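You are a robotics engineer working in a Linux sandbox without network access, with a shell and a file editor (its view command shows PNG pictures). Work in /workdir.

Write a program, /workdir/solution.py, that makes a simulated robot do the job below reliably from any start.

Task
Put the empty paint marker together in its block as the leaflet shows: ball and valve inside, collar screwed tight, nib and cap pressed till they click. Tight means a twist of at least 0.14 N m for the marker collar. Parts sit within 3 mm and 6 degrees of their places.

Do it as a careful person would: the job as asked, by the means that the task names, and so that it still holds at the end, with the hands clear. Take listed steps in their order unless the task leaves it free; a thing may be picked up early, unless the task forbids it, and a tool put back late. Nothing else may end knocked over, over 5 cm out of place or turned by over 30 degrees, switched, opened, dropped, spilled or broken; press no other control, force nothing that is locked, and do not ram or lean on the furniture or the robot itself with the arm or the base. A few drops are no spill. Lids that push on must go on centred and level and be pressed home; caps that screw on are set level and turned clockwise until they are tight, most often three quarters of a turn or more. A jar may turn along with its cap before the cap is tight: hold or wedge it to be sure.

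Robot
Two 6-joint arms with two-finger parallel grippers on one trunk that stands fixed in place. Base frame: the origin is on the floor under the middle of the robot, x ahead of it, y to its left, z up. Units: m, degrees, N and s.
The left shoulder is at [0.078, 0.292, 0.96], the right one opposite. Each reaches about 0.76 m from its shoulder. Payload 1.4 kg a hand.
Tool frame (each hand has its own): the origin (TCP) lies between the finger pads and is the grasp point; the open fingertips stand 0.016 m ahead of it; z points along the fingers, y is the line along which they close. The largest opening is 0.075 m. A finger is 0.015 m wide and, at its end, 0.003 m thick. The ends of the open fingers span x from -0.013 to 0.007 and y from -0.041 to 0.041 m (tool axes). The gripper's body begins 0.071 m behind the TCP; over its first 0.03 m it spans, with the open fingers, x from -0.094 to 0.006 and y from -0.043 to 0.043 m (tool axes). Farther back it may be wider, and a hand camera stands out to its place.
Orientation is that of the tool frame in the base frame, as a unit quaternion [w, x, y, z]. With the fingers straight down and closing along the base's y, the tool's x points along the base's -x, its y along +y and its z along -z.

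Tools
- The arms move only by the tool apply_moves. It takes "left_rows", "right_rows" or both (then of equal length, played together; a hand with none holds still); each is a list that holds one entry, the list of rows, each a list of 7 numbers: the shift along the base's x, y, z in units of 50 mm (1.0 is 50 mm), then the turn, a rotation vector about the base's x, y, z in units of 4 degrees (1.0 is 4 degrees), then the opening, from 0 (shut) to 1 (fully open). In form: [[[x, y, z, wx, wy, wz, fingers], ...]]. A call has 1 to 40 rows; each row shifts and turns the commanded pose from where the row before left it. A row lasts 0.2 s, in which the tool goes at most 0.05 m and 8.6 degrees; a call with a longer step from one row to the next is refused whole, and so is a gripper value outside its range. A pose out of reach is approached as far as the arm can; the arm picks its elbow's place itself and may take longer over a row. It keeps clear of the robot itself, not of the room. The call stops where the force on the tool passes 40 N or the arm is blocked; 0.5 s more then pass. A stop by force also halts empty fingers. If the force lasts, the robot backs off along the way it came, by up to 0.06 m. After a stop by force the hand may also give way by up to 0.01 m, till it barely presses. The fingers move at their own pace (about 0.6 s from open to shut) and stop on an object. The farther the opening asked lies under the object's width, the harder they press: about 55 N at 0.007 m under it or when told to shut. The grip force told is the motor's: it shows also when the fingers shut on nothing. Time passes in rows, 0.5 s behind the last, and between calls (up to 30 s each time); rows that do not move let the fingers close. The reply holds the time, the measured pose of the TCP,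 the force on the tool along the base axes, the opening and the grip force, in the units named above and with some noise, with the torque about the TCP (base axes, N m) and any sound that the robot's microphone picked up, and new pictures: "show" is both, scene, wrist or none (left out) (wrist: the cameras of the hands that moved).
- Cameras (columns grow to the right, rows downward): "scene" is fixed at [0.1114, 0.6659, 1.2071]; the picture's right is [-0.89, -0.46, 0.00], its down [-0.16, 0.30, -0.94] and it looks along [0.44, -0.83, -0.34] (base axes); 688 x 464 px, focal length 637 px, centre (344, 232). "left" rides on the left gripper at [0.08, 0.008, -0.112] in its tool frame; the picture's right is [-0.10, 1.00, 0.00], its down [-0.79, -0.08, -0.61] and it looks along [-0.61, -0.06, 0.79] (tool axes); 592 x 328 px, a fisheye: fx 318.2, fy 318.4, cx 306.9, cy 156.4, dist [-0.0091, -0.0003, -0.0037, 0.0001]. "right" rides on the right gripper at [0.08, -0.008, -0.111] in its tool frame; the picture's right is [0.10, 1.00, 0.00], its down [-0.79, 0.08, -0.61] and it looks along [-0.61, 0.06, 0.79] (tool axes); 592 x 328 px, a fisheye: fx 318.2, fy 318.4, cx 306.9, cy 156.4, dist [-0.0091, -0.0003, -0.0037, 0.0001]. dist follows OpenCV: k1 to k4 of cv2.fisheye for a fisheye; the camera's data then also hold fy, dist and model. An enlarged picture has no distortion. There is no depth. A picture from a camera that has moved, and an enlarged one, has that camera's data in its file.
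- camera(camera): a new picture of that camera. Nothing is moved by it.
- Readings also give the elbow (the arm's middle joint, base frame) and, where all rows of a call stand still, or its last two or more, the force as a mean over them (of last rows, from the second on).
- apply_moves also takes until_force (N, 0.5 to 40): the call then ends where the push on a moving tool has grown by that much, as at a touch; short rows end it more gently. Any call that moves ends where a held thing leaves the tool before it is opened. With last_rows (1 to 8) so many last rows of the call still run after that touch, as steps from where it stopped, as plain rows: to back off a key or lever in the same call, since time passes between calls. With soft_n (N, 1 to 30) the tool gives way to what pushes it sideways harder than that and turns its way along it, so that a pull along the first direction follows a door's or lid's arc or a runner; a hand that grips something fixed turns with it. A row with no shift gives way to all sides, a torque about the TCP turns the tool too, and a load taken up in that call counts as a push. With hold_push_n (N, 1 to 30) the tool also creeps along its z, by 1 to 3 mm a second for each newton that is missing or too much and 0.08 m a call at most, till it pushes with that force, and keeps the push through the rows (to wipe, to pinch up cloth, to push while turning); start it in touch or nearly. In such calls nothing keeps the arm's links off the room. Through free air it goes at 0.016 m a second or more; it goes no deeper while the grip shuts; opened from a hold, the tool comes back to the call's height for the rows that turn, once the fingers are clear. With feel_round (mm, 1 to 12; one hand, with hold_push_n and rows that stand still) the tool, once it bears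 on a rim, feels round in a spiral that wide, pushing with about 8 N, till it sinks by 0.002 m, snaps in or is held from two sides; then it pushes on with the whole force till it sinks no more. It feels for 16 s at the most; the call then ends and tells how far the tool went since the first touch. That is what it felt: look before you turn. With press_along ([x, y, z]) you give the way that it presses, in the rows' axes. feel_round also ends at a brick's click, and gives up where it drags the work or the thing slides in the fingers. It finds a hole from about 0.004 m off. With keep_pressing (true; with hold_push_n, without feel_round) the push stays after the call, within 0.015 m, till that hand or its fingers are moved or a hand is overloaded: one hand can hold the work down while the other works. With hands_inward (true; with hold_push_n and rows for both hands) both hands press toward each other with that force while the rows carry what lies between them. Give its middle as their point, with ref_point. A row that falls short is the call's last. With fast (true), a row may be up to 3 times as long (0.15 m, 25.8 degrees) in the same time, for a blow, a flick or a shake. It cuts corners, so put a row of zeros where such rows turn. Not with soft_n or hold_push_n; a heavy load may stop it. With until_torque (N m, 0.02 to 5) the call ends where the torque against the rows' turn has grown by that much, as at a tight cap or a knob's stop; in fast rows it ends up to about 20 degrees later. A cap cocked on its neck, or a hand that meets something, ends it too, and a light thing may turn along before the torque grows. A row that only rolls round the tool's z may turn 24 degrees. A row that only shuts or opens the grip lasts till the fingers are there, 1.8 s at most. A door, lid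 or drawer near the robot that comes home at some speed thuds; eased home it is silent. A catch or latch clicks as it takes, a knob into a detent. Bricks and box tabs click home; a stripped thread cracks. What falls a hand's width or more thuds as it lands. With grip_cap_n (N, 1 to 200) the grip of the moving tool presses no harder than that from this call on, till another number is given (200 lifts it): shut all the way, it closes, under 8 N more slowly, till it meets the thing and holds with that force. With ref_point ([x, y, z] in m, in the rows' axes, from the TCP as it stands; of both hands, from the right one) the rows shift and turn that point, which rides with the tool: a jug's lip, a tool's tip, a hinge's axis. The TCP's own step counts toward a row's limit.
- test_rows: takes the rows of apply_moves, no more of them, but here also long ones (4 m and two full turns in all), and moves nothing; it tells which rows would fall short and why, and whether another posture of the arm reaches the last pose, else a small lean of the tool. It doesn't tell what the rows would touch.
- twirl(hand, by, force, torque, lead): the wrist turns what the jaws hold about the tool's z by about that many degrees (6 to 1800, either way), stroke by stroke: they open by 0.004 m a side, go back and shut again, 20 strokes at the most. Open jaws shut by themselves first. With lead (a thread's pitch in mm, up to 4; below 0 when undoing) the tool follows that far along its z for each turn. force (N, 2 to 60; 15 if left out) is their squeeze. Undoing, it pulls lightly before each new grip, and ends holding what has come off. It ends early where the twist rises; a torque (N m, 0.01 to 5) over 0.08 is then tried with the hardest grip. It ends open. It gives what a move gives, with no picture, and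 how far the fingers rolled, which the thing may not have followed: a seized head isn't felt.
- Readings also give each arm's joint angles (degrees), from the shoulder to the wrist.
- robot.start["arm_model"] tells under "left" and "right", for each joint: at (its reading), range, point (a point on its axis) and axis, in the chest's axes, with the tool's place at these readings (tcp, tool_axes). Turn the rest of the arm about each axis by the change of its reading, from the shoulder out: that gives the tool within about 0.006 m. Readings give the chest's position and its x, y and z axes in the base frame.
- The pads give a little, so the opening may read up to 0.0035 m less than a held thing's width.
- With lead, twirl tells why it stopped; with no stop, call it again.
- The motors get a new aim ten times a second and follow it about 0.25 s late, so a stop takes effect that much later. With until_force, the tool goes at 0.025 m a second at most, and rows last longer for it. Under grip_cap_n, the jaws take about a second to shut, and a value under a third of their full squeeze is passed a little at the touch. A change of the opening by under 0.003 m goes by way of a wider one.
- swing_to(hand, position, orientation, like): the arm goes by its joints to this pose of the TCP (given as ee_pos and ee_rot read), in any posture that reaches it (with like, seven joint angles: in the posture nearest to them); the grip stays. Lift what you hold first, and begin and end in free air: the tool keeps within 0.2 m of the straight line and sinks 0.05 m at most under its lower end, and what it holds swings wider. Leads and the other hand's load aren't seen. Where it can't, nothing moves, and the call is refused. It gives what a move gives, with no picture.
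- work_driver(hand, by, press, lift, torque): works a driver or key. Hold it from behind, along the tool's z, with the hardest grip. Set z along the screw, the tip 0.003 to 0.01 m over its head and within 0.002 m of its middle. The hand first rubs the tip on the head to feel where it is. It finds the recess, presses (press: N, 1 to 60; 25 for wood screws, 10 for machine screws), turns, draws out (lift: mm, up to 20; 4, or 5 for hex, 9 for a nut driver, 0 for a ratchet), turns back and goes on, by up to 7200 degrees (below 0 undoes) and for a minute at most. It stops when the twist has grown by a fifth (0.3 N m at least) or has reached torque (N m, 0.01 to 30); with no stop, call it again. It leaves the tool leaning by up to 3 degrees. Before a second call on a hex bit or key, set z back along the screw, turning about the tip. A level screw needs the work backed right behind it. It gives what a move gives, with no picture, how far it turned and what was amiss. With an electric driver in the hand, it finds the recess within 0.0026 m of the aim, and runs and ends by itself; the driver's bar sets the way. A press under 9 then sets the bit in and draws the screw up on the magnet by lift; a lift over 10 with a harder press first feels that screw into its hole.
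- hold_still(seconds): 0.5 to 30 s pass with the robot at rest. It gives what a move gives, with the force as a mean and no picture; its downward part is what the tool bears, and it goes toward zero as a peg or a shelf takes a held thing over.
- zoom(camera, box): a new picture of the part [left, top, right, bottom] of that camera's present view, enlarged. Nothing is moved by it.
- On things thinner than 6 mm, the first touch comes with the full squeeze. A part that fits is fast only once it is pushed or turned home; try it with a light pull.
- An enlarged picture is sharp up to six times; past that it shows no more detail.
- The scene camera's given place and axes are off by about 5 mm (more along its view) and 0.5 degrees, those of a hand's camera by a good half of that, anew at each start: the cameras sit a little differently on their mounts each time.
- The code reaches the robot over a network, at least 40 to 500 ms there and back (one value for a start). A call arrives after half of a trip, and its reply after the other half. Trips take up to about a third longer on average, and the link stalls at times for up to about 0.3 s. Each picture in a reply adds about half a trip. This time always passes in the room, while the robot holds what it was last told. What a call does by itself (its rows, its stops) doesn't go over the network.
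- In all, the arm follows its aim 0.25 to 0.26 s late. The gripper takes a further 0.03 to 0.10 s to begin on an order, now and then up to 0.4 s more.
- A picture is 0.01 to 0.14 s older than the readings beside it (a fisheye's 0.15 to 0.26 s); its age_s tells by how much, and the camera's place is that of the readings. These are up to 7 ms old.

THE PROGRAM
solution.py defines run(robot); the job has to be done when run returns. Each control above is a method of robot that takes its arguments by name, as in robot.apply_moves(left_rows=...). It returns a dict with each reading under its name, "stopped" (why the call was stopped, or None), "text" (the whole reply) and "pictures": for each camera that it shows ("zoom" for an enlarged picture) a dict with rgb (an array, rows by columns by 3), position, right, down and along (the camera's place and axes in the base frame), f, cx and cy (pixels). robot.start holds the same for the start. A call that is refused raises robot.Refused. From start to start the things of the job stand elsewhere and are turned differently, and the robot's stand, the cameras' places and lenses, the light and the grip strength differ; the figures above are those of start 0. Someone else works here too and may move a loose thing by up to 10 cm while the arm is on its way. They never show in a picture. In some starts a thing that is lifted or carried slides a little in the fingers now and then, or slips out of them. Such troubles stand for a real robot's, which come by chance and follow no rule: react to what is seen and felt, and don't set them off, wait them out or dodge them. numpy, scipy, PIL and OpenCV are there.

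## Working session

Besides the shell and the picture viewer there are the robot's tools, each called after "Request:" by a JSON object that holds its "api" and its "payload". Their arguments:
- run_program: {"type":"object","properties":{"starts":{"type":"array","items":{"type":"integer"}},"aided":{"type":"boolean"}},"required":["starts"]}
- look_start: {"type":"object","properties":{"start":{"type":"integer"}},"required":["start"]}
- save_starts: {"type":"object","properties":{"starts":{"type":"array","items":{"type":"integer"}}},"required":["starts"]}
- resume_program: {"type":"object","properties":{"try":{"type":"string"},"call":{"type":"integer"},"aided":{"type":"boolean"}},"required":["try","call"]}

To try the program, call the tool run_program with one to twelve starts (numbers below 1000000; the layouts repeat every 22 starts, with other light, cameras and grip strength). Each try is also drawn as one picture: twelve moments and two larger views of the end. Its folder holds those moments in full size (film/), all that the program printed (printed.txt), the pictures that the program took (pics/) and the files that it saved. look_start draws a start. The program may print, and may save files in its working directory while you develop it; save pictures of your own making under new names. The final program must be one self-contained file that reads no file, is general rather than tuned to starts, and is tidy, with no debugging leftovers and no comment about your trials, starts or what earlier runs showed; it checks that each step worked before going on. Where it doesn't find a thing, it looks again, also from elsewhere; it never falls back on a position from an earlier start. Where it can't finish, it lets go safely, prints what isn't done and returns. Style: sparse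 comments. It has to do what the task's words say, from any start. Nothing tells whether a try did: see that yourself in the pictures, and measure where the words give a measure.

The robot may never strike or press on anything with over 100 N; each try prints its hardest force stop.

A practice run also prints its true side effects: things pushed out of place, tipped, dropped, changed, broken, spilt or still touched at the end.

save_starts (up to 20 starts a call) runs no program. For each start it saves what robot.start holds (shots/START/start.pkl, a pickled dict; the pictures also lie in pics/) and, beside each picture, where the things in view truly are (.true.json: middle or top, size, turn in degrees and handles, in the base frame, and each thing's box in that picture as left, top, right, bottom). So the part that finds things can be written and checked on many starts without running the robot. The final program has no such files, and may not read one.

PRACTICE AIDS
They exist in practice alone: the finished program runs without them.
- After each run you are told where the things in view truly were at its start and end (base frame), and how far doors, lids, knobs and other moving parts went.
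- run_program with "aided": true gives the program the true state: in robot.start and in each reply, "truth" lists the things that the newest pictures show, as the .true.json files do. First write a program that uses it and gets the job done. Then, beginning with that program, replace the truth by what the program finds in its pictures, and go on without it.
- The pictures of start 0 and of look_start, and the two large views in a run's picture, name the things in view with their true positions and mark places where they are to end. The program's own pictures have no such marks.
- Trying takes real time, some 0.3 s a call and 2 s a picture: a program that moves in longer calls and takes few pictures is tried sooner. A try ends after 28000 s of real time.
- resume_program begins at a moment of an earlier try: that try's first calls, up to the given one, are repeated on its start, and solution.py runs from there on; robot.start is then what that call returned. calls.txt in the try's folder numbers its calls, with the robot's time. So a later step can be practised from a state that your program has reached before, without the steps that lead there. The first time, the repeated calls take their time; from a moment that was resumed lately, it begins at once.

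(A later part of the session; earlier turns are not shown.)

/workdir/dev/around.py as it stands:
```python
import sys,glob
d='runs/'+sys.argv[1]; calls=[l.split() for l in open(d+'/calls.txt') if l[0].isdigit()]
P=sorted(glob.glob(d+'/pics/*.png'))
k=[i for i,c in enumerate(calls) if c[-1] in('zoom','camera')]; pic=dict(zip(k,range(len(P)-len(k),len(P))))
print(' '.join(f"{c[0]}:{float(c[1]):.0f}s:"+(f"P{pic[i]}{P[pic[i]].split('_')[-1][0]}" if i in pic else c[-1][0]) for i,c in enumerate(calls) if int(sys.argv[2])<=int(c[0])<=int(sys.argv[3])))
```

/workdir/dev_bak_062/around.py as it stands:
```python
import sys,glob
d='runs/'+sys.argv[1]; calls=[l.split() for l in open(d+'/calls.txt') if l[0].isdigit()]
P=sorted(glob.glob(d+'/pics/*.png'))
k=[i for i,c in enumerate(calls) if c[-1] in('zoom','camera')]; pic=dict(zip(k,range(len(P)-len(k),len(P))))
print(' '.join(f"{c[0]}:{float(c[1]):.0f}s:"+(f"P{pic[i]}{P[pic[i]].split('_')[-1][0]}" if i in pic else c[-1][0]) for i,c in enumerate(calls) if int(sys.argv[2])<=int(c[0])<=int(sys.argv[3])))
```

```bash
cd /workdir && sed -n 1740,2254p solution.py
```

```text
def askew(T):
    return T[2, 2] < math.cos(8 * DEG)


class Gauge:
    def __init__(self, bench):
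        self.bench, self.tight = bench, False

    def watch(self, eyes, height):
        """Pictures of the marker at that height, each fitted to the barrel, whose lean is brought up to date."""
        bench, views = self.bench, []
        for eye in eyes if bench.scene_known else filter(None, eyes):
            known = eye is None or bench.look(eye).known
            views.append(bench.look(eye, apply(bench.barrel, height * UP), 0.055))
            views[-1].known |= known
        rigid = [(BARREL, np.eye(4))] + [(COLLAR.shape, frame(None, COLLAR.seat * UP))] * self.tight
        others = bench.bodies() + [(arm.load[0].shape, arm.pose() @ arm.load[1]) for arm in bench.arms if arm.load]
        placed = [view for view in views if view.known]
        start, play = bench.board, [0.0002, 0.0002, 1e-5]
        if not placed:
            start, play = shifted(start, gap(start, bench.barrel)[:3] * [1, 1, 0]), [0.002, 0.002, 1e-5]
        terms = [(view, shape, lambda x, T=T: nudge(start, x) @ T) for view in placed or views for shape, T in rigid]
        fit = fit_edges(terms, play + [0.008, 0.008, 1e-4], 0.005, others, 3)
        bench.barrel = nudge(start, fit.x)
        for view in views:
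            terms = [(view, shape, lambda x, T=T: shifted(bench.barrel, x) @ T) for shape, T in rigid]
            doubt = 0.0004 if view.known else 0.0015
            fit = fit_edges(terms, [doubt] * 3, 3.75 * doubt, others)
            view.pose = shifted(view.pose, -fit.x)
            view.known |= mean_support(fit) > 0.65 and fit.counts.sum() > 80 if placed else mean_support(fit) > 0.45
        return [view for view in views if view.known] or views

    def best_fit(self, views, part, starts, prior, least):
        """The part's pose from the first start that fits well, else from the best. None if none fits."""
        best, bodies = (0.0, None), self.bench.bodies()
        for i, start in enumerate([starts[0], *starts]):
            reaches = (0.005, 0.002, 0.001) if i else (0.0015, 0.001)
            T, fit = refine(views, part.shape, start, prior, reaches, bodies, 1.5 if part is BALL else 7.0)
            best = max(best, (mean_support(fit), T), key=lambda b: b[0])
            if i and best[0] > 0.65:
                break
        return best[1] if best[0] > least else None

    def held(self, arm):
        """Measures how a part sits in the fingers over the marker."""
        part, hold = arm.load
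        eyes, tips = (arm, arm.mate, None), (0, 10, -10, 22, -22)
        prior = [0.003] * 3 + [0.1, 0.1, 0.1 if part is NIB else 1e-4]
        if part is BALL:
            eyes, tips, prior = [arm], [0], [0.0003, 0.0003, 0.001] + [1e-4] * 3
        views = self.watch(eyes, (arm.pose() @ hold)[2, 3] - self.bench.barrel[2, 3] + part.length / 4)
        if not views[0].known:
            raise Trouble('the marker is not seen in its place')
        pads = arm.pose() @ frame(None, TIPS)
        starts = [nudge(pads, np.r_[-sag * UP, tip * DEG * pads[:3, 1]]) @ frame(None, -np.array(TIPS)) @ hold
                  for sag in (0, 0.004, -0.004) for tip in tips]
        T = self.best_fit(views, part, starts, prior, 0.42)
        if T is None:
            raise Trouble(f'the {part.name} is not seen in the fingers')
        arm.load = part, inv(arm.pose()) @ T

    def seated(self, part, eyes, heights, least=0.42):
        """How far above its seat a part sits in the marker, looked for at these heights. None if it is not there."""
        bench = self.bench
        seat = inv(bench.barrel) @ bench.base(part) @ frame(None, part.seat * UP)
        views = self.watch(eyes, seat[2, 3] + heights[0] + 0.02)
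        starts = [bench.barrel @ shifted(seat, height * UP) for height in heights]
        starts += [starts[0] @ level(0, 0, 0.002, yaw * DEG) for yaw in range(20, 180, 20) if part is NIB]
        starts += [bench.base(part) @ frame(rot(axis), (part.entry - 0.004) * UP) for axis in circle(17 * DEG, 0, 8)]
        prior = [0.0003, 0.0003, 0.003, 0.02, 0.02, 0.1 if part is NIB else 1e-4]
        T = self.best_fit(views, part, starts, prior, least)
        if T is None:
            return None
        # Half a turn leaves every part as it was.
        T = inv(bench.barrel) @ T
        T = bench.fitted[part] = T @ level(0, 0, 0, math.pi * (T[:3, 0] @ seat[:3, 0] < 0))
        if part is NIB and T[2, 3] < COLLAR.seat + NIB.entry - 0.005:
            bench.fitted[COLLAR] = level(0, 0, COLLAR.seat, bearing(T[:3, 0]))
        return T[2, 3] - seat[2, 3]

    def follow_collar(self, arm, turned):
        """Follows the marker by its collar as the turning hand sees it. Returns how far the collar has yet to sink."""
        bench = self.bench
        before = bench.barrel @ bench.fitted[COLLAR]
        view = bench.picture(arm, apply(before, COLLAR.middle), 0.055)
        starts = [shifted(before, d) for d in (np.zeros(3), *BEADS * 0.005)]
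        T = self.best_fit([view], COLLAR, starts, [0.003, 0.003, 0.001 if turned else 0.003, 0.01, 0.01, 1e-4], 0.5)
        if T is None or askew(T):
            raise Trouble('the collar is not seen upright by the turning hand')
        height = bench.fitted[COLLAR][2, 3] + turned * gap(before, T)[2]
        bench.fitted[COLLAR] = frame(None, height * UP)
        bench.barrel = T @ frame(None, -height * UP)
        return height - COLLAR.seat

    def face(self, height, distance, pitch):
        """Yields the hands that can look at the marker like that, the nearer first, each once it is there."""
        bench = self.bench
        spot = apply(bench.barrel, height * UP)
        for arm in sorted(bench.arms, key=lambda a: math.dist(a.kin.point[0], spot)):
            bench.park(arm.mate)
            if bench.go_look(arm, spot, distance, pitch * DEG, None, bench.bodies([BOARD, BARREL, *bench.fitted])):
                yield arm

    def onlookers(self):
        return [*itertools.islice(self.face(0.11, 0.24, 55), 1), None]

    def ball(self, arm):
        """Tells whether the ball is seen at the bottom of the barrel."""
        bench = self.bench
        seat = shifted(bench.barrel, BALL.seat * UP)
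        bench.look(arm)
        view = bench.look(arm, seat[:3, 3], 0.035)
        fits = [refine([view], BALL.shape, shifted(seat, d), [0.002] * 3 + [1e-4] * 3, (0.003, 0.001), step=4.0)[1]
                for d in lattice(0.004, 0.004)]
        return max(map(mean_support, fits)) > 0.5

    def slot(self, arm):
        """Finds how the collar's slot is turned. Tells whether it was seen."""
        bench = self.bench
        self.watch([arm], 0.11)
        view = bench.picture(arm, apply(bench.base(NIB), NIB.entry * UP), 0.025)
        disc = np.vstack([circle(r, 45, 72) for r in np.arange(5, 10.1, 0.5)]) * MM
        tone = view.sample(view.soft, view.project(apply(bench.base(NIB), disc)))
        odd = np.minimum(np.abs(np.log((tone + 4) / (np.median(tone[-72:], 0) + 4))).mean(1), 0.4)
        score, yaw = max((np.corrcoef(odd, (np.abs(disc @ rot(yaw * UP))[:, :2] < [0.0079, 0.0054]).all(1))[0, 1], yaw)
                         for yaw in np.arange(0, 180, 2) * DEG)
        T = bench.base(NIB) @ level(0, 0, 0, yaw)
        T = refine([view], SLOT, T, [0.0003] * 3 + [1e-3, 1e-3, 0.1], (0.001,), step=4.0)[0]
        if score > 0.6:
            bench.fitted[COLLAR] = level(0, 0, COLLAR.seat, bearing((inv(bench.barrel) @ T)[:3, 0]))
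        return score > 0.6


# ---------------------------------------------------------------- the job

class Job:
    def __init__(self, robot):
        self.robot, self.bench = robot, Bench(robot)
        self.scout, self.planner, self.gauge = Scout(self.bench), Planner(self.bench), Gauge(self.bench)
        self.origin, self.handled = None, set()

    def heard(self, sound):
        """How often a sound was heard since the last part was picked up."""
        return sum(arm.heard.count(sound) for arm in self.bench.arms)

    def clicked(self):
        return self.heard('snap') > self.heard('pop')

    def recheck(self, arm, part):
        bench = self.bench
        bench.look(arm)
        view = bench.look(arm, apply(bench.places[part], part.middle), 0.042)
        if view.sees(apply(bench.places[part], part.shape.points), bench.bodies([part, BOARD])).mean() < 0.3:
            return
        T, support = rest_fit([view], part, bench.places[part], bench.bodies())
        if support < 0.42:
            raise Trouble(f'the {part.name} is no longer where it was')
        bench.places[part] = T

    def pick(self, part, grasp):
        bench, arm = self.bench, grasp.arm
        bench.park(arm.mate)
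        bench.go(arm, shifted(bench.places[part] @ grasp.hold, grasp.away), grasp.gape)
        self.recheck(arm, part)
        arm.exit = grasp.gape, grasp.away
        arm.glide(shifted(bench.places[part] @ grasp.hold, 0.25 * grasp.away))
        self.recheck(arm, part)
        T = bench.places[part] @ grasp.hold
        arm.glide(T, 0.003, free=False)
        arm.settle(T, (0, 0, 0.012), 0.0008, 0.0008)
        arm.grip(0.0, 12)
        if not 0.7 * grasp.width - 0.001 < arm.opening < grasp.width + (0.001 if part is BALL else 0.005):
            raise Trouble(f'the fingers missed the {part.name}')
        arm.grip(0.0, 15 if part is BALL else 35)
        self.handled.add(part)
        arm.heard = arm.mate.heard = ''
        perched, place = self.perched(part), bench.places.pop(part)
        self.origin = place, grasp
        arm.load = part, inv(arm.pose()) @ place
        if perched:
            # Set upright as it rises, it cannot wedge on the marker.
            arm.glide(nudge(place, np.r_[0.008 * UP, np.cross(place[:3, 2], UP)]) @ inv(arm.load[1]), 0.002)
        arm.glide(shifted(arm.pose(), 0.1 * grasp.away + 0.01 * UP), 0.004)
        arm.glide(shifted(T, grasp.away))
        arm.exit = None

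    def set_down(self, place, grasp):
        bench, arm = self.bench, grasp.arm
        part, hold = arm.load
        T = place @ grasp.hold
        T = shifted(T, max(0.0, part.shape.lowest(place) - part.shape.lowest(T @ hold)) * UP)
        if arm.exit:
            arm.glide(shifted(arm.pose(), arm.exit[1]))
            arm.exit = None
        bench.park(arm.mate)
        bench.go(arm, shifted(T, grasp.away))
        bench.look(arm)
        arm.exit = grasp.gape, grasp.away
        arm.glide(shifted(T, 0.1 * grasp.away + 0.008 * UP))
        arm.glide(shifted(T, -0.0005 * UP), 0.002, free=False)
        bench.places[part] = place
        arm.withdraw()

    def perched(self, part):
        return part in self.bench.places and self.bench.places[part][2, 3] > self.bench.board[2, 3] + 0.07

    def fetch(self, part):
        """Picks a part up so that it can be put in, by way of a better place if need be. Returns the arm."""
        bench, planner = self.bench, self.planner
        for patience in (7, 12, math.inf):
            perched = self.perched(part)
            T = bench.places[part] if perched else self.scout.locate(part)
            onward = planner.deliverable(part, T)
            cost, grasp = planner.choose(part, T, onward)
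            detour = cost > patience and not perched and planner.detour(part, T, onward)
            if not detour:
                break
            self.pick(part, detour[0])
            self.set_down(*detour[1:])
        if grasp is None:
            raise Trouble(f'found no way to pick up the {part.name}')
        self.pick(part, grasp)
        return grasp.arm

    def bring(self, arm, part):
        """Carries a part over the marker and has the other hand watch. Returns the tool's pose by the part's height."""
        bench, watcher = self.bench, arm.mate
        room = bench.obstacles(arm, [BARREL, *bench.fitted], False)
        goal = self.planner.delivery(arm, part, inv(arm.load[1]), room)[1]
        if goal is None:
            raise Trouble(f'the {part.name} cannot be brought over the marker')
        goal = inv(bench.base(part)) @ goal

        def above(height, aside=(0, 0)):
            T = bench.base(part) @ shifted(goal, (*aside, height)) @ inv(arm.load[1])
            if arm.reach(T, 0.0) is None:
                raise Trouble(f'the {part.name} has turned too far in the fingers')
            return T
        bench.go(arm, above(part.hover + 0.018))
        if part is not BALL:
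            spot = apply(bench.base(part), (part.entry - 0.02) * UP)
            own, ahead = bearing(spot - apply(arm.pose(), arm.mount[:3, 3])), bearing(spot - watcher.kin.point[0])
            side = min((own + 90 * DEG, own - 90 * DEG), key=lambda a: abs(wrap(a - ahead)))
            hands = [(hand_shape(round(arm.opening / MM)), shifted(above(0), -drop * UP)) for drop in (0.01, 0.025)]
            bench.go_look(watcher, spot, 0.24, 60 * DEG, side, bench.bodies([BARREL, *bench.fitted]) + hands)
        return above

    def foot(self, arm):
        """Where the held part's foot is, from the place at which it enters."""
        part, hold = arm.load
        return (inv(self.bench.base(part)) @ arm.pose() @ hold)[:3, 3] - part.entry * UP

    def entered(self, arm, depth=0.0035):
        foot = self.foot(arm)
        return foot[2] < -depth and np.linalg.norm(foot[:2]) < 0.008

    def centre(self, arm, above, aside=(0, 0)):
        part, hold = arm.load
        arm.settle(above(0.0018, aside), hold[:3, 3], 0.6 * part.leeway, 1.2 * part.leeway, lambda: self.entered(arm))

    def aim(self, arm, above):
        """Keeps the held part just over its opening, till the cameras see it centred there."""
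        part = arm.load[0]
        for tries in range(5):
            self.centre(arm, above)
            if self.entered(arm):
                return
            self.gauge.held(arm)
            if np.linalg.norm(self.foot(arm)[:2]) < part.leeway + 0.0004 * tries:
                return
        raise Trouble(f'the {part.name} could not be centred')

    def pass_nib(self, arm, above):
        """Brings the cap's mouth down past the tip of the nib."""
        tip = NIB.seat + NIB.length - CAP.entry
        for _ in range(5):
            arm.settle(above(tip + 0.004), arm.load[1][:3, 3], 0.001, 0.002)
            arm.nod(tip - 0.008 - self.foot(arm)[2])
            if self.foot(arm)[2] < tip - 0.004:
                return
            arm.nod(tip + 0.006 - self.foot(arm)[2])
            self.gauge.held(arm)
        raise Trouble('the cap catches on the nib')

    def enter(self, arm, above):
        """Dips the held part, lifting it and trying a little aside wherever it catches, till it sinks in."""
        # The barrel gives way in its block, so the collar, which has the least play, is rubbed to and fro on the neck.
        swings = (0, 0.005, -0.01, 0.01, -0.01, 0.005) if arm.load[0] is COLLAR else (0, 0)
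        for dips in range(18):
            if dips % 3:
                self.centre(arm, above, 0.0003 * math.sqrt(dips - 1) * rot(2.4 * dips * UP)[:2, 0])
            else:
                self.aim(arm, above)
            for aside in swings:
                if not self.entered(arm):
                    arm.nod(-0.005 - self.foot(arm)[2], aside)
            if self.entered(arm):
                return
            arm.nod(0.0018 - self.foot(arm)[2])
        raise Trouble(f'the {arm.load[0].name} catches on the rim')

    def lower(self, arm, above):
        """Lets the part that has entered down in short steps, as far as it goes easily."""
        depth, heights = arm.load[0].depth, [1.0] * 3 + [self.foot(arm)[2]]
        while 0.001 - depth < heights[-1] < heights[-4] - 0.001:
            arm.glide(above(max(heights[-1] - 0.004, -depth - 0.001)), 0.001, free=False)
            heights.append(self.foot(arm)[2])

    def release(self, arm):
        """Lets a part go over the marker, where it counts as an obstacle till it has been looked for."""
        part, hold = arm.load
        self.bench.fitted[part] = inv(self.bench.barrel) @ arm.pose() @ hold
        arm.withdraw()

    def confirm(self, part, eyes):
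        """Looks whether a part that has left the fingers is in the marker. One that sticks out is noted as loose."""
        bench, gauge = self.bench, self.gauge
        if part is BALL:
            inside = next(map(gauge.ball, gauge.face(0.008, 0.25, 0)), part in bench.fitted and self.heard('thud'))
            bench.fitted[part], height = frame(None, part.seat * UP), 0.0 if inside else None
        else:
            heights = [0.007 * (part is COLLAR), *np.arange(0, part.entry - part.seat + 0.003, 0.005)]
            height = gauge.seated(part, eyes or gauge.onlookers(), heights, 0.5)
        if height is not None or self.perched(part):
            bench.places.pop(part, None)
        if height is None:
            bench.fitted.pop(part, None)
        elif height > part.rest or askew(bench.fitted[part]):
            bench.places[part] = bench.barrel @ bench.fitted.pop(part)
        return part in bench.fitted

    def put_in(self, part):
        gauge = self.gauge
        if part is NIB and not self.perched(part) and not any(map(gauge.slot, gauge.face(0.136, 0.21, 25))):
            raise Trouble('the slot in the collar is not seen')
        arm = self.fetch(part)
        above = self.bring(arm, part)
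        arm.glide(above(part.hover), 0.004)
        gauge.held(arm)
        arm.exit = arm.opening + 0.012, 0.03 * UP
        if part is CAP:
            self.pass_nib(arm, above)
        arm.glide(above(0.003), 0.002)
        if part is BALL:
            self.aim(arm, above)
        else:
            self.enter(arm, above)
            self.lower(arm, above)
        self.release(arm)
        if not self.confirm(part, (arm, arm.mate, None)):
            raise Trouble(f'the {part.name} did not go in')

    def height(self, part, eyes, guesses):
        """How far above its seat a part in the marker is."""
        height = self.gauge.seated(part, eyes, guesses)
        if height is None:
            raise Trouble(f'the {part.name} is not seen in the marker')
        return height

    def hold_barrel(self, arm, grip):
        bench = self.bench
        back = -0.035 * (bench.barrel @ grip)[:3, 2]
        bench.go(arm, shifted(bench.barrel @ grip, back), 0.042)
        arm.exit = 0.042, back
        for share in (0.4, 0):
            bench.look(arm)
            arm.glide(shifted(bench.barrel @ grip, share * back), 0.004)
        arm.settle(bench.barrel @ grip, TIPS, 0.0007, 0.003)
        arm.grip(0.0, 55)
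        if abs(arm.opening - 0.025) > 0.005:
            raise Trouble('the fingers missed the barrel')

    @staticmethod
    def hold_collar(arm, force):
        arm.grip(0.0, force)
        if abs(arm.opening - 0.022) > 0.005:
            raise Trouble('the fingers missed the collar')

    def tighten(self, arm, arc, yaw, last, idle):
        """Turns on in short steps with a firm grip till the stroke ends. Tells whether the collar came tight."""
        self.hold_collar(arm, 42)
        twist = firm = 0.0
        while yaw > last + 2 * DEG:
            step = min((8 if twist < 0.1 else 3) * DEG, yaw - last)
            arm.sweep(arc(yaw, yaw - step, 4.1 * DEG), rest=False)
            yaw -= step
            twist = arm.torque[2] - np.interp(yaw, *np.transpose(idle or [(0, 0.1)]))
            firm = firm + step if twist > 0.17 else 0.0
            if twist > 0.28 or firm > 20 * DEG:
                return True
        return False

    def screw(self):
        """Runs the collar down with a light grip, then tightens it by the measured twist."""
        bench, gauge = self.bench, self.gauge
        self.scout.review()
        holder, grip, turner, tilt, first, last = self.planner.twist()
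        self.hold_barrel(holder, grip)

        def stance(yaw):
            return bench.barrel @ holding(TURN_AT, yaw, tilt, TIPS)

        def arc(a, b, step=7 * DEG):
            return [stance(yaw) for yaw in np.linspace(a, b, int(abs(b - a) / step) + 2)[1:]]
        bench.go(turner, shifted(stance(first), 0.03 * UP), TURN_GAPE)
        bench.look(turner)
        idle, tight, left = [], False, gauge.follow_collar(turner, False) / LEAD
        turner.exit = TURN_GAPE, 0.03 * UP
        turner.glide(stance(first))
        for _ in range(int(5 * 2 * math.pi / (first - last))):
            turner.settle(stance(first), TIPS, 0.001, 0.0025)
            if left < first - last + 50 * DEG:
                tight = self.tighten(turner, arc, first, last, idle)
            elif idle:
                self.hold_collar(turner, 14)
                turner.sweep(arc(first, last), rest=False)
                left *= turner.torque[2] - idle[0][1] < 0.09
            else:
                self.hold_collar(turner, 14)
                for end in np.arange(first, last + 0.01, -10 * DEG) - 10 * DEG:
                    turner.sweep(arc(end + 10 * DEG, end), rest=False)
                    idle.insert(0, (end, min(turner.torque[2], 0.12)))
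            turner.relax(TURN_GAPE)
            if tight:
                break
            turner.sweep(arc(last, first))
            left = min(left - (first - last), gauge.follow_collar(turner, True) / LEAD)
        turner.withdraw()
        holder.withdraw()
        self.scout.review()
        if self.height(COLLAR, gauge.onlookers(), [0.0, 0.004, 0.008]) > 0.0012 or not tight:
            raise Trouble('the collar has not run down its thread')
        bench.fitted[COLLAR], gauge.tight = frame(None, COLLAR.seat * UP), True

    def press(self, part):
        """Presses a part down, harder step by step, till it clicks."""
        bench, pops = self.bench, self.heard('pop')
        if self.clicked():
            return
        grasp = self.planner.pressing(part)
        if grasp is None:
            raise Trouble(f'found no way to press the {part.name}')
        arm, planned = grasp.arm, bench.barrel @ bench.fitted[part]
        bench.park(*bench.arms)
        bench.go(arm, shifted(planned @ grasp.hold, grasp.away), grasp.gape)
        self.height(part, [arm, None], [0.001, 0.006])
        T = bench.barrel @ bench.fitted[part]
        if np.linalg.norm(gap(planned, T)[3:]) > 12 * DEG:
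            raise Trouble(f'the {part.name} has turned in the marker')
        arm.exit = grasp.gape, grasp.away
        arm.glide(T @ grasp.hold, 0.004)
        arm.settle(T @ grasp.hold, PINCHES[0][0], 0.0008, 0.001)
        arm.grip(0.0, 200)
        q = arm.q + arm.lead(0)
        push = arm.effort(arm.q, T[:3, 3])
        for force in range(2, 25, 2):
            arm.send([q + push * force] * 3)
            if self.clicked():
                break
        arm.withdraw()
        self.height(part, [arm, None], [0.0, 0.005])
        # A part that has clicked before and stays silent under the full push is home too.
        if not (self.clicked() or self.heard('snap') and self.heard('pop') == pops):
            raise Trouble(f'the {part.name} did not click home')

    def install(self, part):
        self.scout.review()
        if part not in self.handled or not self.confirm(part, None):
            self.put_in(part)
        if part is COLLAR:
            self.screw()
        elif part.base:
            self.press(part)

    def recover(self):
        """Sets down what is held, unless it is in the marker already, lets go and brings both arms clear."""
        for arm in sorted(self.bench.arms, key=lambda a: -a.pose()[2, 3]):
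            if arm.load:
                arm.grip(0.0)
                # The collar and the cap may have taken hold, and would then lift the barrel out.
                inside = self.entered(arm, -0.007) if arm.load[0] in (COLLAR, CAP) else self.entered(arm)
                if inside:
                    self.release(arm)
                elif arm.opening > 0.004:
                    self.set_down(*self.origin)
            arm.withdraw()
        self.bench.park(*self.bench.arms)

    def attempt(self, action):
        try:
            action()
        except (Trouble, self.robot.Refused, ValueError, cv2.error) as trouble:
            print(trouble)
            return False
        return True

    def persist(self, action, tries=7):
        for failures in range(1, tries + 1):
            if self.attempt(action):
                return True
            any(self.attempt(self.recover) for _ in range(3))
            if failures % 3 == 0:
                self.scout.forget()
        return False


def run(robot):
    job = Job(robot)
    steps = ['put the ball in', 'put the valve in', 'screw the collar on tight', 'press the nib in', 'press the cap on']
    for i, part in enumerate(PARTS):
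        if not job.persist(functools.partial(job.install, part)):
            print('Not done:', ', '.join(steps[i:]))
            return
    print('The marker is put together.' if job.persist(job.recover) else 'Not done: bring the hands clear')
```

```bash
cd /workdir && python dev/around.py 068_start312 380 800; cat dev/show.py
```

```text
380:609s:a 381:610s:a 382:611s:a 383:614s:a 384:615s:a 385:615s:P139z 386:617s:a 387:619s:a 388:622s:a 389:622s:a 390:624s:a 391:627s:a 392:628s:a 393:628s:P140z 394:630s:a 395:633s:a 396:634s:a 397:635s:a 398:638s:a 399:639s:a 400:639s:P141z 401:642s:a 402:644s:a 403:646s:a 404:647s:a 405:650s:a 406:651s:a 407:651s:P142z 408:653s:a 409:656s:a 410:657s:a 411:658s:a 412:661s:a 413:662s:a 414:663s:P143z 415:664s:a 416:666s:a 417:668s:a 418:669s:a 419:671s:a 420:672s:a 421:674s:a 422:675s:a 423:676s:a 424:679s:a 425:680s:a 426:680s:P144z 427:682s:a 428:684s:a 429:686s:a 430:687s:a 431:689s:a 432:690s:a 433:692s:a 434:693s:a 435:694s:a 436:697s:a 437:698s:a 438:698s:P145z 439:700s:a 440:702s:a 441:703s:a 442:705s:a 443:706s:a 444:708s:a 445:710s:a 446:711s:a 447:712s:a 448:713s:a 449:716s:a 450:717s:a 451:718s:P146z 452:719s:a 453:721s:a 454:723s:a 455:724s:a 456:726s:a 457:727s:a 458:729s:a 459:730s:a 460:731s:a 461:733s:a 462:736s:a 463:737s:a 464:737s:P147z 465:738s:a 466:740s:a 467:741s:a 468:743s:a 469:744s:a 470:746s:a 471:748s:a 472:749s:a 473:751s:a 474:752s:a 475:753s:a 476:756s:a 477:757s:a 478:757s:P148z 479:759s:a 480:761s:a 481:762s:a 482:763s:a 483:765s:a 484:766s:a 485:767s:a 486:768s:a 487:770s:a 488:771s:a 489:772s:a 490:774s:a 491:776s:a 492:777s:a 493:780s:a 494:787s:a 495:793s:a 496:794s:a 497:794s:P149z 498:794s:P150z 499:795s:P151z 500:795s:P152z 501:800s:a 502:801s:a 503:801s:P153z 504:802s:P154z 505:802s:P155z 506:807s:a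 507:808s:a 508:808s:P156z 509:809s:P157z 510:809s:P158z 511:810s:P159z 512:814s:a 513:815s:a 514:816s:P160z 515:816s:P161z 516:816s:P162z 517:821s:a 518:827s:a 519:828s:a 520:828s:P163z 521:829s:P164z 522:834s:a 523:835s:a 524:835s:P165z 525:836s:P166z 526:842s:a 527:848s:a 528:849s:a 529:849s:P167z 530:850s:P168z 531:852s:a 532:853s:a 533:854s:P169z 534:854s:P170z 535:857s:a 536:858s:a 537:859s:a 538:860s:a 539:861s:a 540:862s:a 541:865s:a 542:866s:a 543:868s:a 544:871s:a 545:874s:a 546:875s:s 547:876s:s 548:877s:a 549:882s:a 550:883s:a 551:883s:P171z 552:884s:P172z 553:884s:P173z 554:889s:a 555:890s:a 556:890s:P174z 557:890s:P175z 558:891s:P176z 559:895s:a 560:896s:a 561:897s:P177z 562:897s:P178z 563:897s:P179z 564:901s:a 565:902s:a 566:902s:P180z 567:903s:P181z 568:903s:P182z 569:908s:a 570:909s:a 571:909s:P183z 572:909s:P184z 573:910s:P185z 574:913s:a 575:914s:a 576:914s:P186z 577:914s:P187z 578:915s:P188z 579:920s:a 580:921s:a 581:921s:P189z 582:921s:P190z 583:922s:P191z 584:926s:a 585:933s:a 586:934s:a 587:935s:a 588:935s:P192z 589:936s:P193z 590:936s:P194z 591:940s:a 592:941s:a 593:941s:P195z 594:942s:P196z 595:942s:P197z 596:945s:a 597:946s:a 598:946s:P198z 599:947s:P199z 600:947s:P200z 601:952s:a 602:953s:a 603:953s:P201z 604:954s:P202z 605:954s:P203z 606:961s:a 607:962s:a 608:963s:P204z 609:963s:P205z 610:963s:P206z 611:976s:a 612:977s:a 613:977s:P207z 614:978s:P208z 615:984s:a 616:985s:a 617:985s:P209z 618:986s:P210z 619:995s:a 620:996s:a 621:996s:P211z 622:997s:P212z 623:1010s:a 624:1011s:a 625:1011s:P213z 626:1012s:P214z 627:1012s:P215z 628:1012s:P216z 629:1017s:a 630:1018s:a 631:1019s:P217z 632:1019s:P218z 633:1019s:P219z 634:1024s:a 635:1025s:a 636:1025s:P220z 637:1025s:P221z 638:1026s:P222z 639:1030s:a 640:1031s:a 641:1031s:P223z 642:1032s:P224z 643:1038s:a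 644:1039s:a 645:1039s:P225z 646:1040s:P226z 647:1049s:a 648:1050s:a 649:1050s:P227z 650:1051s:P228z 651:1064s:a 652:1064s:P229z 653:1069s:a 654:1070s:a 655:1070s:P230z 656:1075s:a 657:1077s:a 658:1077s:P231z 659:1079s:a 660:1080s:P232s 661:1082s:a 662:1082s:P233z 663:1082s:P234z 664:1087s:a 665:1092s:a 666:1094s:a 667:1094s:P235z 668:1096s:a 669:1096s:P236z 670:1097s:a 671:1098s:P237z 672:1098s:P238z 673:1103s:a 674:1104s:a 675:1104s:P239z 676:1106s:P240z 677:1106s:P241z 678:1106s:P242z 679:1111s:a 680:1112s:a 681:1112s:P243z 682:1112s:P244z 683:1112s:P245s 684:1116s:a 685:1117s:a 686:1118s:P246z 687:1118s:P247z 688:1118s:P248z 689:1122s:a 690:1123s:a 691:1123s:P249z 692:1124s:P250z 693:1124s:P251z 694:1130s:a 695:1131s:a 696:1132s:P252z 697:1132s:P253z 698:1132s:P254z 699:1137s:a 700:1144s:a 701:1145s:a 702:1145s:P255z 703:1145s:P256z 704:1146s:P257z 705:1149s:a 706:1150s:a 707:1150s:P258z 708:1151s:P259z 709:1151s:P260z 710:1155s:a 711:1156s:a 712:1156s:P261z 713:1156s:P262z 714:1157s:P263z 715:1161s:a 716:1162s:a 717:1162s:P264z 718:1163s:P265z 719:1163s:P266z 720:1169s:a 721:1170s:a 722:1170s:P267z 723:1171s:P268z 724:1171s:P269z 725:1177s:P270z 726:1178s:P271z 727:1183s:a 728:1184s:a 729:1184s:P272z 730:1184s:P273z 731:1184s:P274z 732:1189s:a 733:1190s:a 734:1190s:P275z 735:1190s:P276z 736:1191s:P277z 737:1195s:a 738:1196s:a 739:1196s:P278z 740:1197s:P279z 741:1204s:a 742:1205s:a 743:1205s:P280z 744:1205s:P281z 745:1215s:a 746:1216s:a 747:1216s:P282z 748:1216s:P283z 749:1225s:a 750:1226s:a 751:1227s:P284z 752:1227s:P285z 753:1230s:a 754:1231s:a 755:1231s:P286z 756:1231s:P287z 757:1234s:a 758:1235s:a 759:1237s:a 760:1239s:a 761:1241s:a 762:1244s:a 763:1252s:a 764:1253s:a 765:1253s:P288z 766:1256s:a 767:1259s:a 768:1260s:a 769:1261s:a 770:1265s:a 771:1273s:a 772:1274s:a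 773:1274s:P289z 774:1274s:P290z 775:1280s:a 776:1281s:a 777:1281s:P291z 778:1282s:P292z 779:1290s:a 780:1291s:a 781:1292s:P293z 782:1292s:P294z 783:1299s:a 784:1300s:a 785:1300s:P295z 786:1300s:P296z 787:1303s:a 788:1304s:a 789:1304s:P297z 790:1305s:P298z 791:1307s:a 792:1310s:a 793:1311s:a 794:1313s:a 795:1316s:a 796:1323s:a 797:1329s:a 798:1331s:a 799:1332s:a 800:1332s:P299z
import sys,glob,cv2,numpy as np
sys.path.insert(0,'dev'); from mont import montage
d=glob.glob('runs/'+sys.argv[1]+'*')[0] if not sys.argv[1].count('_') else 'runs/'+sys.argv[1]
P=sorted(glob.glob(d+'/pics/*.png')); ims=[];lab=[]
import json
for k in sys.argv[3:]:
    if k[0]=='f':
        f=glob.glob(d+'/f%03d_*.jpg'%int(k[1:]))[0]; im=cv2.imread(f)[...,::-1]
        for i in range(0,im.shape[1],592): ims.append(im[:,i:i+592]); lab.append(f.split('/')[-1])
    elif k[0]=='m':
        f=sorted(glob.glob(d+'/film/*'))[int(k[1:])]; ims.append(cv2.imread(f)[...,::-1]); lab.append(f.split('/')[-1])
    else:
        f=P[int(k)]; im=cv2.imread(f)[...,::-1]; im=(255*(im/255.)**.7).astype(np.uint8)
        if json.load(open(f[:-3]+'json'))['down'][2]>0: im=im[::-1,::-1]
        ims.append(im); lab.append(f.split('/')[-1])
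S=int(sys.argv[2]); ims=[cv2.resize(np.ascontiguousarray(i),None,fx=S/max(i.shape),fy=S/max(i.shape),interpolation=cv2.INTER_AREA) for i in ims]
montage(ims,min(len(ims),1600//S),'dev/m1.png',1,lab)
```

```bash
cd /workdir && rm -f dev/m1.png; python dev/show.py 068_start312 390 208 210 212 224 226 228 281 283 285 287 292 294
```

```text
(no output)
```

View /workdir/dev/m1.png

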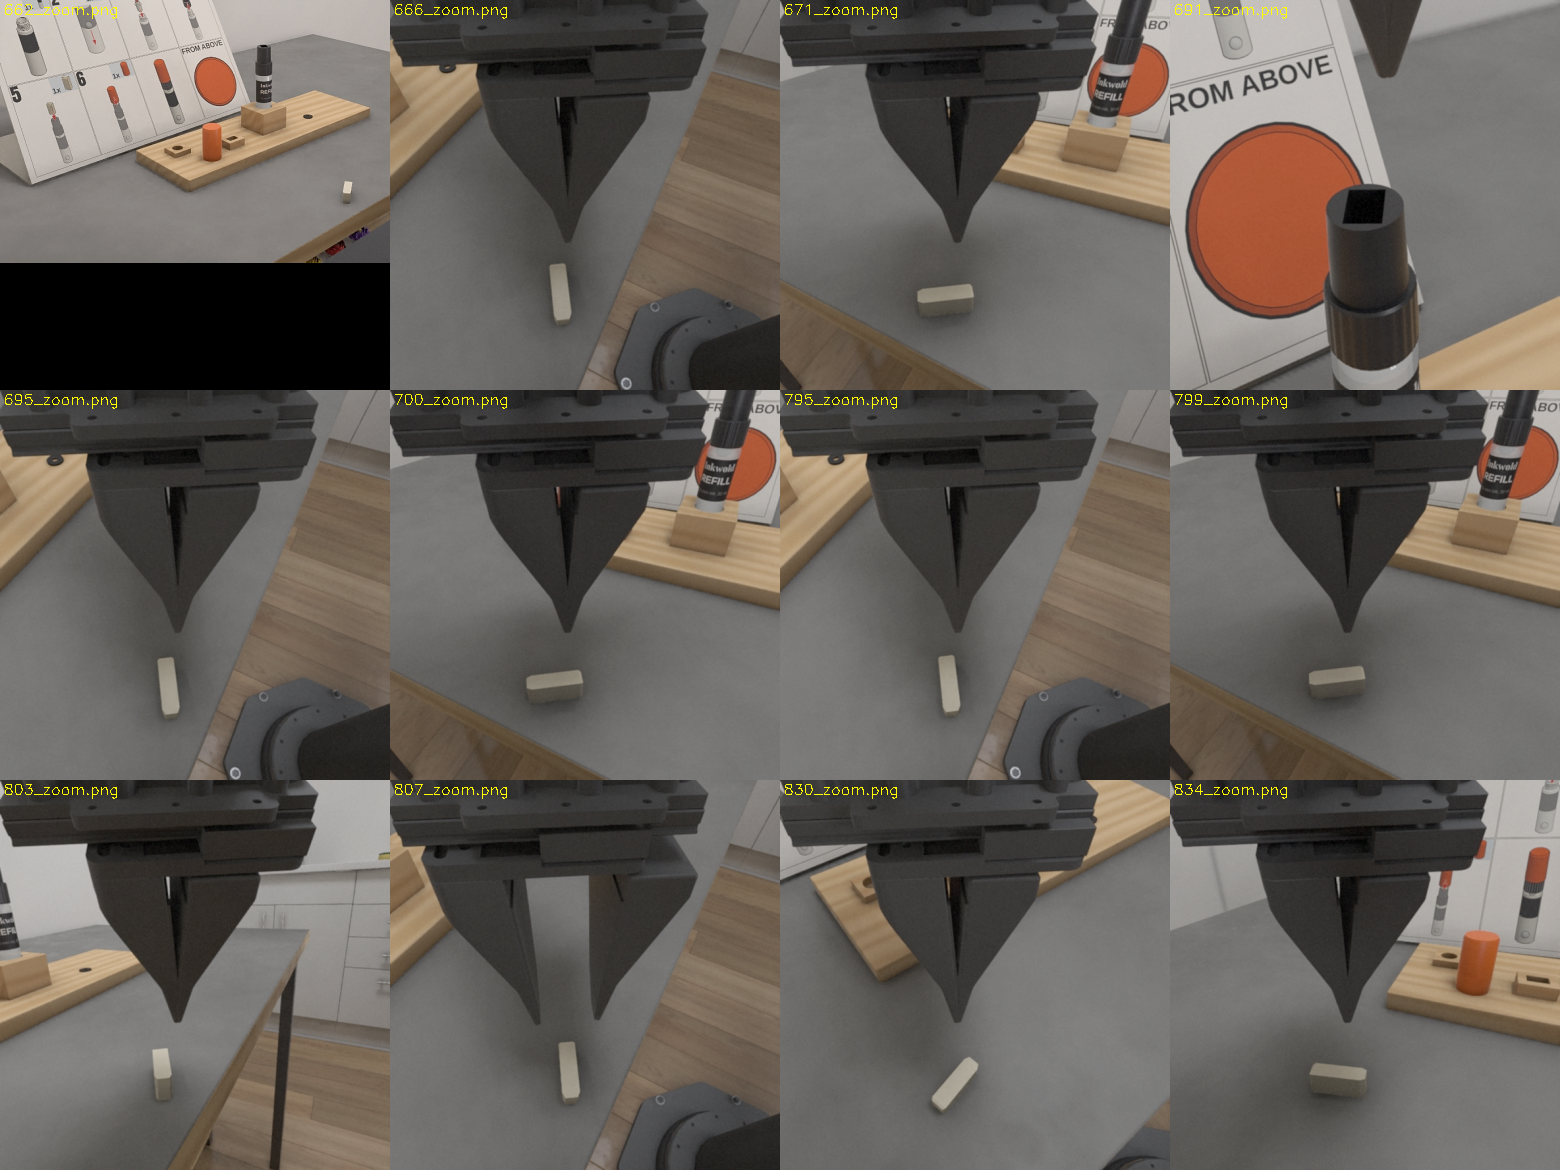

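```bash
cd /workdir && grep -l "detour" dev/*.py; ls -t dev/*.py | head -30; 
```

```text
dev/final_051.py
dev/final_057.py
dev/final_068.py
dev/job.py
dev/plan.py
dev/t15.py
dev/final_068.py
dev/job.py
dev/parts.py
dev/t_insp.py
dev/dbg.py
dev/survey.py
dev/bench.py
dev/t_scene2.py
dev/t_scene.py
dev/arm.py
dev/kin.py
dev/t_nib.py
dev/e21.py
dev/e20.py
dev/final_057.py
dev/t32.py
dev/t31.py
dev/t30.py
dev/presses.py
dev/t29.py
dev/final_051.py
dev/around.py
dev/t28.py
dev/t27.py
dev/t26.py
dev/t25.py
dev/margins.py
dev/e19.py
dev/plan.py
dev/vis.py
```

```bash
cd /workdir && cat dev/t15.py; sed -n 1,160p solution.py; sed -n 440,478p solution.py
```

```text
exec(open('/workdir/dev/t5.py').read())
Arm.shunned=[]
dv.trace=lambda k,*a: 0
def desc(g): return f"{g.arm.name[0]}{math.degrees(math.atan2(-g.hold[2,0],-g.hold[2,2])):4.0f}" if g else '-----'
for s in (range(int(sys.argv[1]),22,2) if len(sys.argv)<3 else list(map(int,sys.argv[2:]))[int(sys.argv[1])::2]):
    b=restore(f'/tmp/w/ck_L{s}.pkl',None); P=Planner(b); line=[]; t=time.time()
    for p in PARTS:
        T=b.places[p]; on=P.deliverable(p,T); c,g=P.choose(p,T,on)
        if c>4: line.append(f"{p.name[:3]}{'L' if T[2,2]<.5 else ' '} {c:4.1f} "+desc(g))
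        if c>7:
            d=P.detour(p,T,on)
            if not d: line.append(f'NO DETOUR {len(on)}')
            else:
                c,g=P.choose(p,d[1],on); line.append(f'[{desc(d[0])} w{d[0].width*1000:.0f} g{d[0].gape*1000:.0f} to {d[1][:3,3]} {c:.1f} {desc(g)}]')
        b.places.pop(p); b.fitted[p]=level(0,0,p.seat+(.091 if p.base else 0),s*.7)
    print(f'{s:2}',' '.join(line),int(time.time()-t))
"""Puts the paint marker together: ball, valve, collar, nib, cap.

Things are found by fitting the edges of their models to the pictures. The board is the landmark by which each
hand's camera tells where that hand truly is. The arms are steered joint by joint, past the joints' friction.
"""
import collections
import contextlib
import functools
import itertools
import math

import cv2
import numpy as np
from scipy.spatial import ConvexHull
from scipy.spatial.distance import cdist
from scipy.spatial.transform import Rotation

UP = np.array([0.0, 0.0, 1.0])
DEG = math.pi / 180
MM = 0.001
FULL = 0.075


# ---------------------------------------------------------------- poses and kinematics

def unit(v):
    v = np.asarray(v, float)
    return v / (np.linalg.norm(v, axis=-1, keepdims=True) + 1e-12)


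def rot(v):
    return cv2.Rodrigues(np.asarray(v, float))[0]


def rotvec(R):
    return Rotation.from_matrix(R).as_rotvec()


def frame(R=None, p=(0, 0, 0)):
    T = np.eye(4)
    if R is not None:
        T[:3, :3] = R
    T[:3, 3] = p
    return T


def inv(T):
    return frame(T[:3, :3].T, -T[:3, :3].T @ T[:3, 3])


def apply(T, pts):
    return np.asarray(pts, float) @ T[:3, :3].T + T[:3, 3]


def gap(A, B):
    """Shift and turn that lead from pose A to pose B."""
    return np.r_[B[:3, 3] - A[:3, 3], rotvec(B[:3, :3] @ A[:3, :3].T)]


def nudge(T, d):
    return frame(rot(d[3:]) @ T[:3, :3], T[:3, 3] + d[:3])


def shifted(T, d):
    return frame(None, d) @ T


def level(x, y, z, yaw):
    return frame(rot(yaw * UP), (x, y, z))


def bearing(v):
    return math.atan2(v[1], v[0])


def wrap(angle, period=2 * math.pi):
    return (angle + period / 2) % period - period / 2


class Kinematics:
    JOINTS = [0, 1, 3, 4, 5, 6]

    def __init__(self, model, chest):
        j = self.JOINTS
        self.at = np.radians(model['at'])[j]
        self.low, self.high = np.radians(model['range'])[j].T
        self.point = np.array(model['point'])[j] + chest
        self.axis = unit(np.array(model['axis'])[j])
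        u, _, vt = np.linalg.svd(np.array(model['tool_axes']).T)
        self.tool = frame(u @ vt, np.array(model['tcp']) + chest)
        p = self.point
        self.sense = np.sign(self.axis[0, 2])
        self.offset = np.linalg.norm((p[1] - p[0])[:2])
        self.upper, self.fore = np.linalg.norm(p[2] - p[1]), np.linalg.norm(p[3] - p[2])
        self.bend = math.acos((p[3] - p[2])[2] / self.fore) - self.at[1] - self.at[2]
        wrist = p[5] + self.axis[5] * ((p[4] - p[5]) @ self.axis[5])
        self.link = np.linalg.norm(wrist - p[3])
        self.wrist = apply(inv(self.tool), wrist)

    def links(self, q):
        T, out = np.eye(4), []
        for a, p, d in zip(self.axis, self.point, q - self.at):
            R = rot(a * d)
            T = T @ frame(R, p - R @ p)
            out.append(T)
        return np.array(out)

    def fk(self, q):
        return self.links(q)[-1] @ self.tool

    def chain(self, q):
        L = self.links(q)
        axes = np.einsum('nij,nj->ni', L[:, :3, :3], self.axis)
        points = np.einsum('nij,nj->ni', L[:, :3, :3], self.point) + L[:, :3, 3]
        return L[-1] @ self.tool, axes, points

    def jacobian(self, q):
        T, axes, points = self.chain(q)
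        return T, np.vstack([np.cross(axes, T[:3, 3] - points).T, axes.T])

    def folded(self, q, least):
        """The same posture, drawn in toward the shoulder till the elbow is bent by at least that much."""
        shares = np.array([0, -self.fore, self.fore + self.upper, -self.upper, 0, 0]) / (self.fore + self.upper)
        return q + max(least - self.bend - q[2], 0) * shares

    def rough_ik(self, T):
        """The elbow-up posture that comes nearest to a pose, whatever the joints' ranges."""
        w = apply(T, self.wrist)
        dx, dy = (w - self.point[0])[:2]
        yaw = math.atan2(dy, dx)
        R = rot(-yaw * UP) @ T[:3, :3]
        side = math.asin(np.clip(R[1, 2], -1, 1))
        pitch = math.atan2(R[0, 2], R[2, 2]) % (2 * math.pi)
        roll = math.atan2(R[1, 0], R[1, 1])
        r = math.hypot(dx, dy) - self.offset - self.link * math.sin(pitch)
        h = w[2] - self.point[1, 2] - self.link * math.cos(pitch)
        c = (r * r + h * h - self.upper ** 2 - self.fore ** 2) / (2 * self.upper * self.fore)
        c = min(max(c, -0.995), 0.995)
        elbow = math.acos(c)
        q1 = math.atan2(r, h) - math.atan2(self.fore * math.sin(elbow), self.upper + self.fore * c)
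        q2 = elbow - self.bend
        s = self.sense
        return np.array([s * yaw, q1, q2, pitch - q1 - q2, math.pi / 2 - s * side, s * roll])


def read_pose(reply, hand):
    w, x, y, z = reply[hand + '_ee_rot']
    return frame(Rotation.from_quat([x, y, z, w]).as_matrix(), reply[hand + '_ee_pos'])


def read_joints(kin, reply, hand):
    """Joint angles, sharpened by the finer reading of the tool's pose."""
    q = np.radians(reply[hand + '_joint angles'])[kin.JOINTS]
    T, J = kin.jacobian(q)
    w = np.r_[[1 / 0.00012] * 3, [1 / (0.05 * DEG)] * 3]
    A = J * w[:, None]
    return q + np.linalg.solve(A.T @ A + np.eye(6) / (0.032 * DEG) ** 2, A.T @ (w * gap(T, read_pose(reply, hand))))


# ---------------------------------------------------------------- shapes and pictures
LEAFLET = leaflet_shape()
BEADS = unit([p for p in itertools.product((-1, 0, 1), repeat=3) if np.abs(p).sum() in (1, 3)]) * 1.1


class Part:
    """A loose part: origin in its foot, z up as it sits in the marker. Figures in mm and degrees.

    waist: where it is pinched; lean: its tilt when it lies; entry, seat: the height of its foot on its base as it
    enters and when home; depth: how far it is let down before the fingers open; rest: how high it may then stand;
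    leeway: how far off centre it may be aimed; hover: how high it waits over its entry.
    """

    def __init__(self, name, shape, waist, lean, entry, seat, depth, rest, leeway, hover=12, base=None):
        self.name, self.shape, self.base, self.lean = name, shape, base, lean * DEG
        self.length = shape.points[:, 2].max()
        self.middle = self.length / 2 * UP
        self.waist, self.entry, self.seat, self.hover = waist * MM, entry * MM, seat * MM, hover * MM
        self.depth, self.rest, self.leeway = depth * MM, rest * MM, leeway * MM


BALL = Part('ball', Shape().sphere(5.5), waist=5.5, lean=0, entry=106.5, seat=2, depth=0, rest=0, leeway=2)
VALVE = Part('valve', Shape().lathe((4.8, 0), (7.1, 4), (7.1, 22), rings=(0, 1)).lathe((9.6, 22), (9.6, 24))
             .lathe((6, 24), (6, 33), rings=(1,)).lathe((3.5, 33), (3.5, 34.5)),
             waist=23, lean=82, entry=104, seat=82, depth=12, rest=2, leeway=1.2)
COLLAR = Part('collar', Shape().lathe((13.1, 0), (13.5, 1), (13.5, 19), (13, 20.1), rings=(0, 2, 3)).ring(10.4, 0)
              .lathe((11.3, 20.1), (10.87, 45)),
              waist=33, lean=95, entry=106, seat=91, depth=8, rest=11.5, leeway=1.2)
NIB = Part('nib', Shape().solid([(i * x, j * y, z)
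                                 for x, y, z in ((6, 3.5, 0), (7.5, 5, 1.5), (7.5, 5, 31), (7.5, 3.6, 34))
                                 for i in (-1, 1) for j in (-1, 1)], creases=True),
           waist=29.5, lean=90, entry=45, seat=29.2, depth=11, rest=8, leeway=0.8, base=COLLAR)
CAP = Part('cap', Shape().lathe((13.8, 0), (13.72, 45.5), (12.6, 48)).ring(11.8, 0),
           waist=33, lean=90, entry=45, seat=20, depth=20, rest=8, leeway=0.8, hover=28, base=COLLAR)
PARTS = BALL, VALVE, COLLAR, NIB, CAP
SLOT = Shape().oblong(0, 0, 45, 15.8, 10.8)


# ---------------------------------------------------------------- finding the board and the leaflet
```

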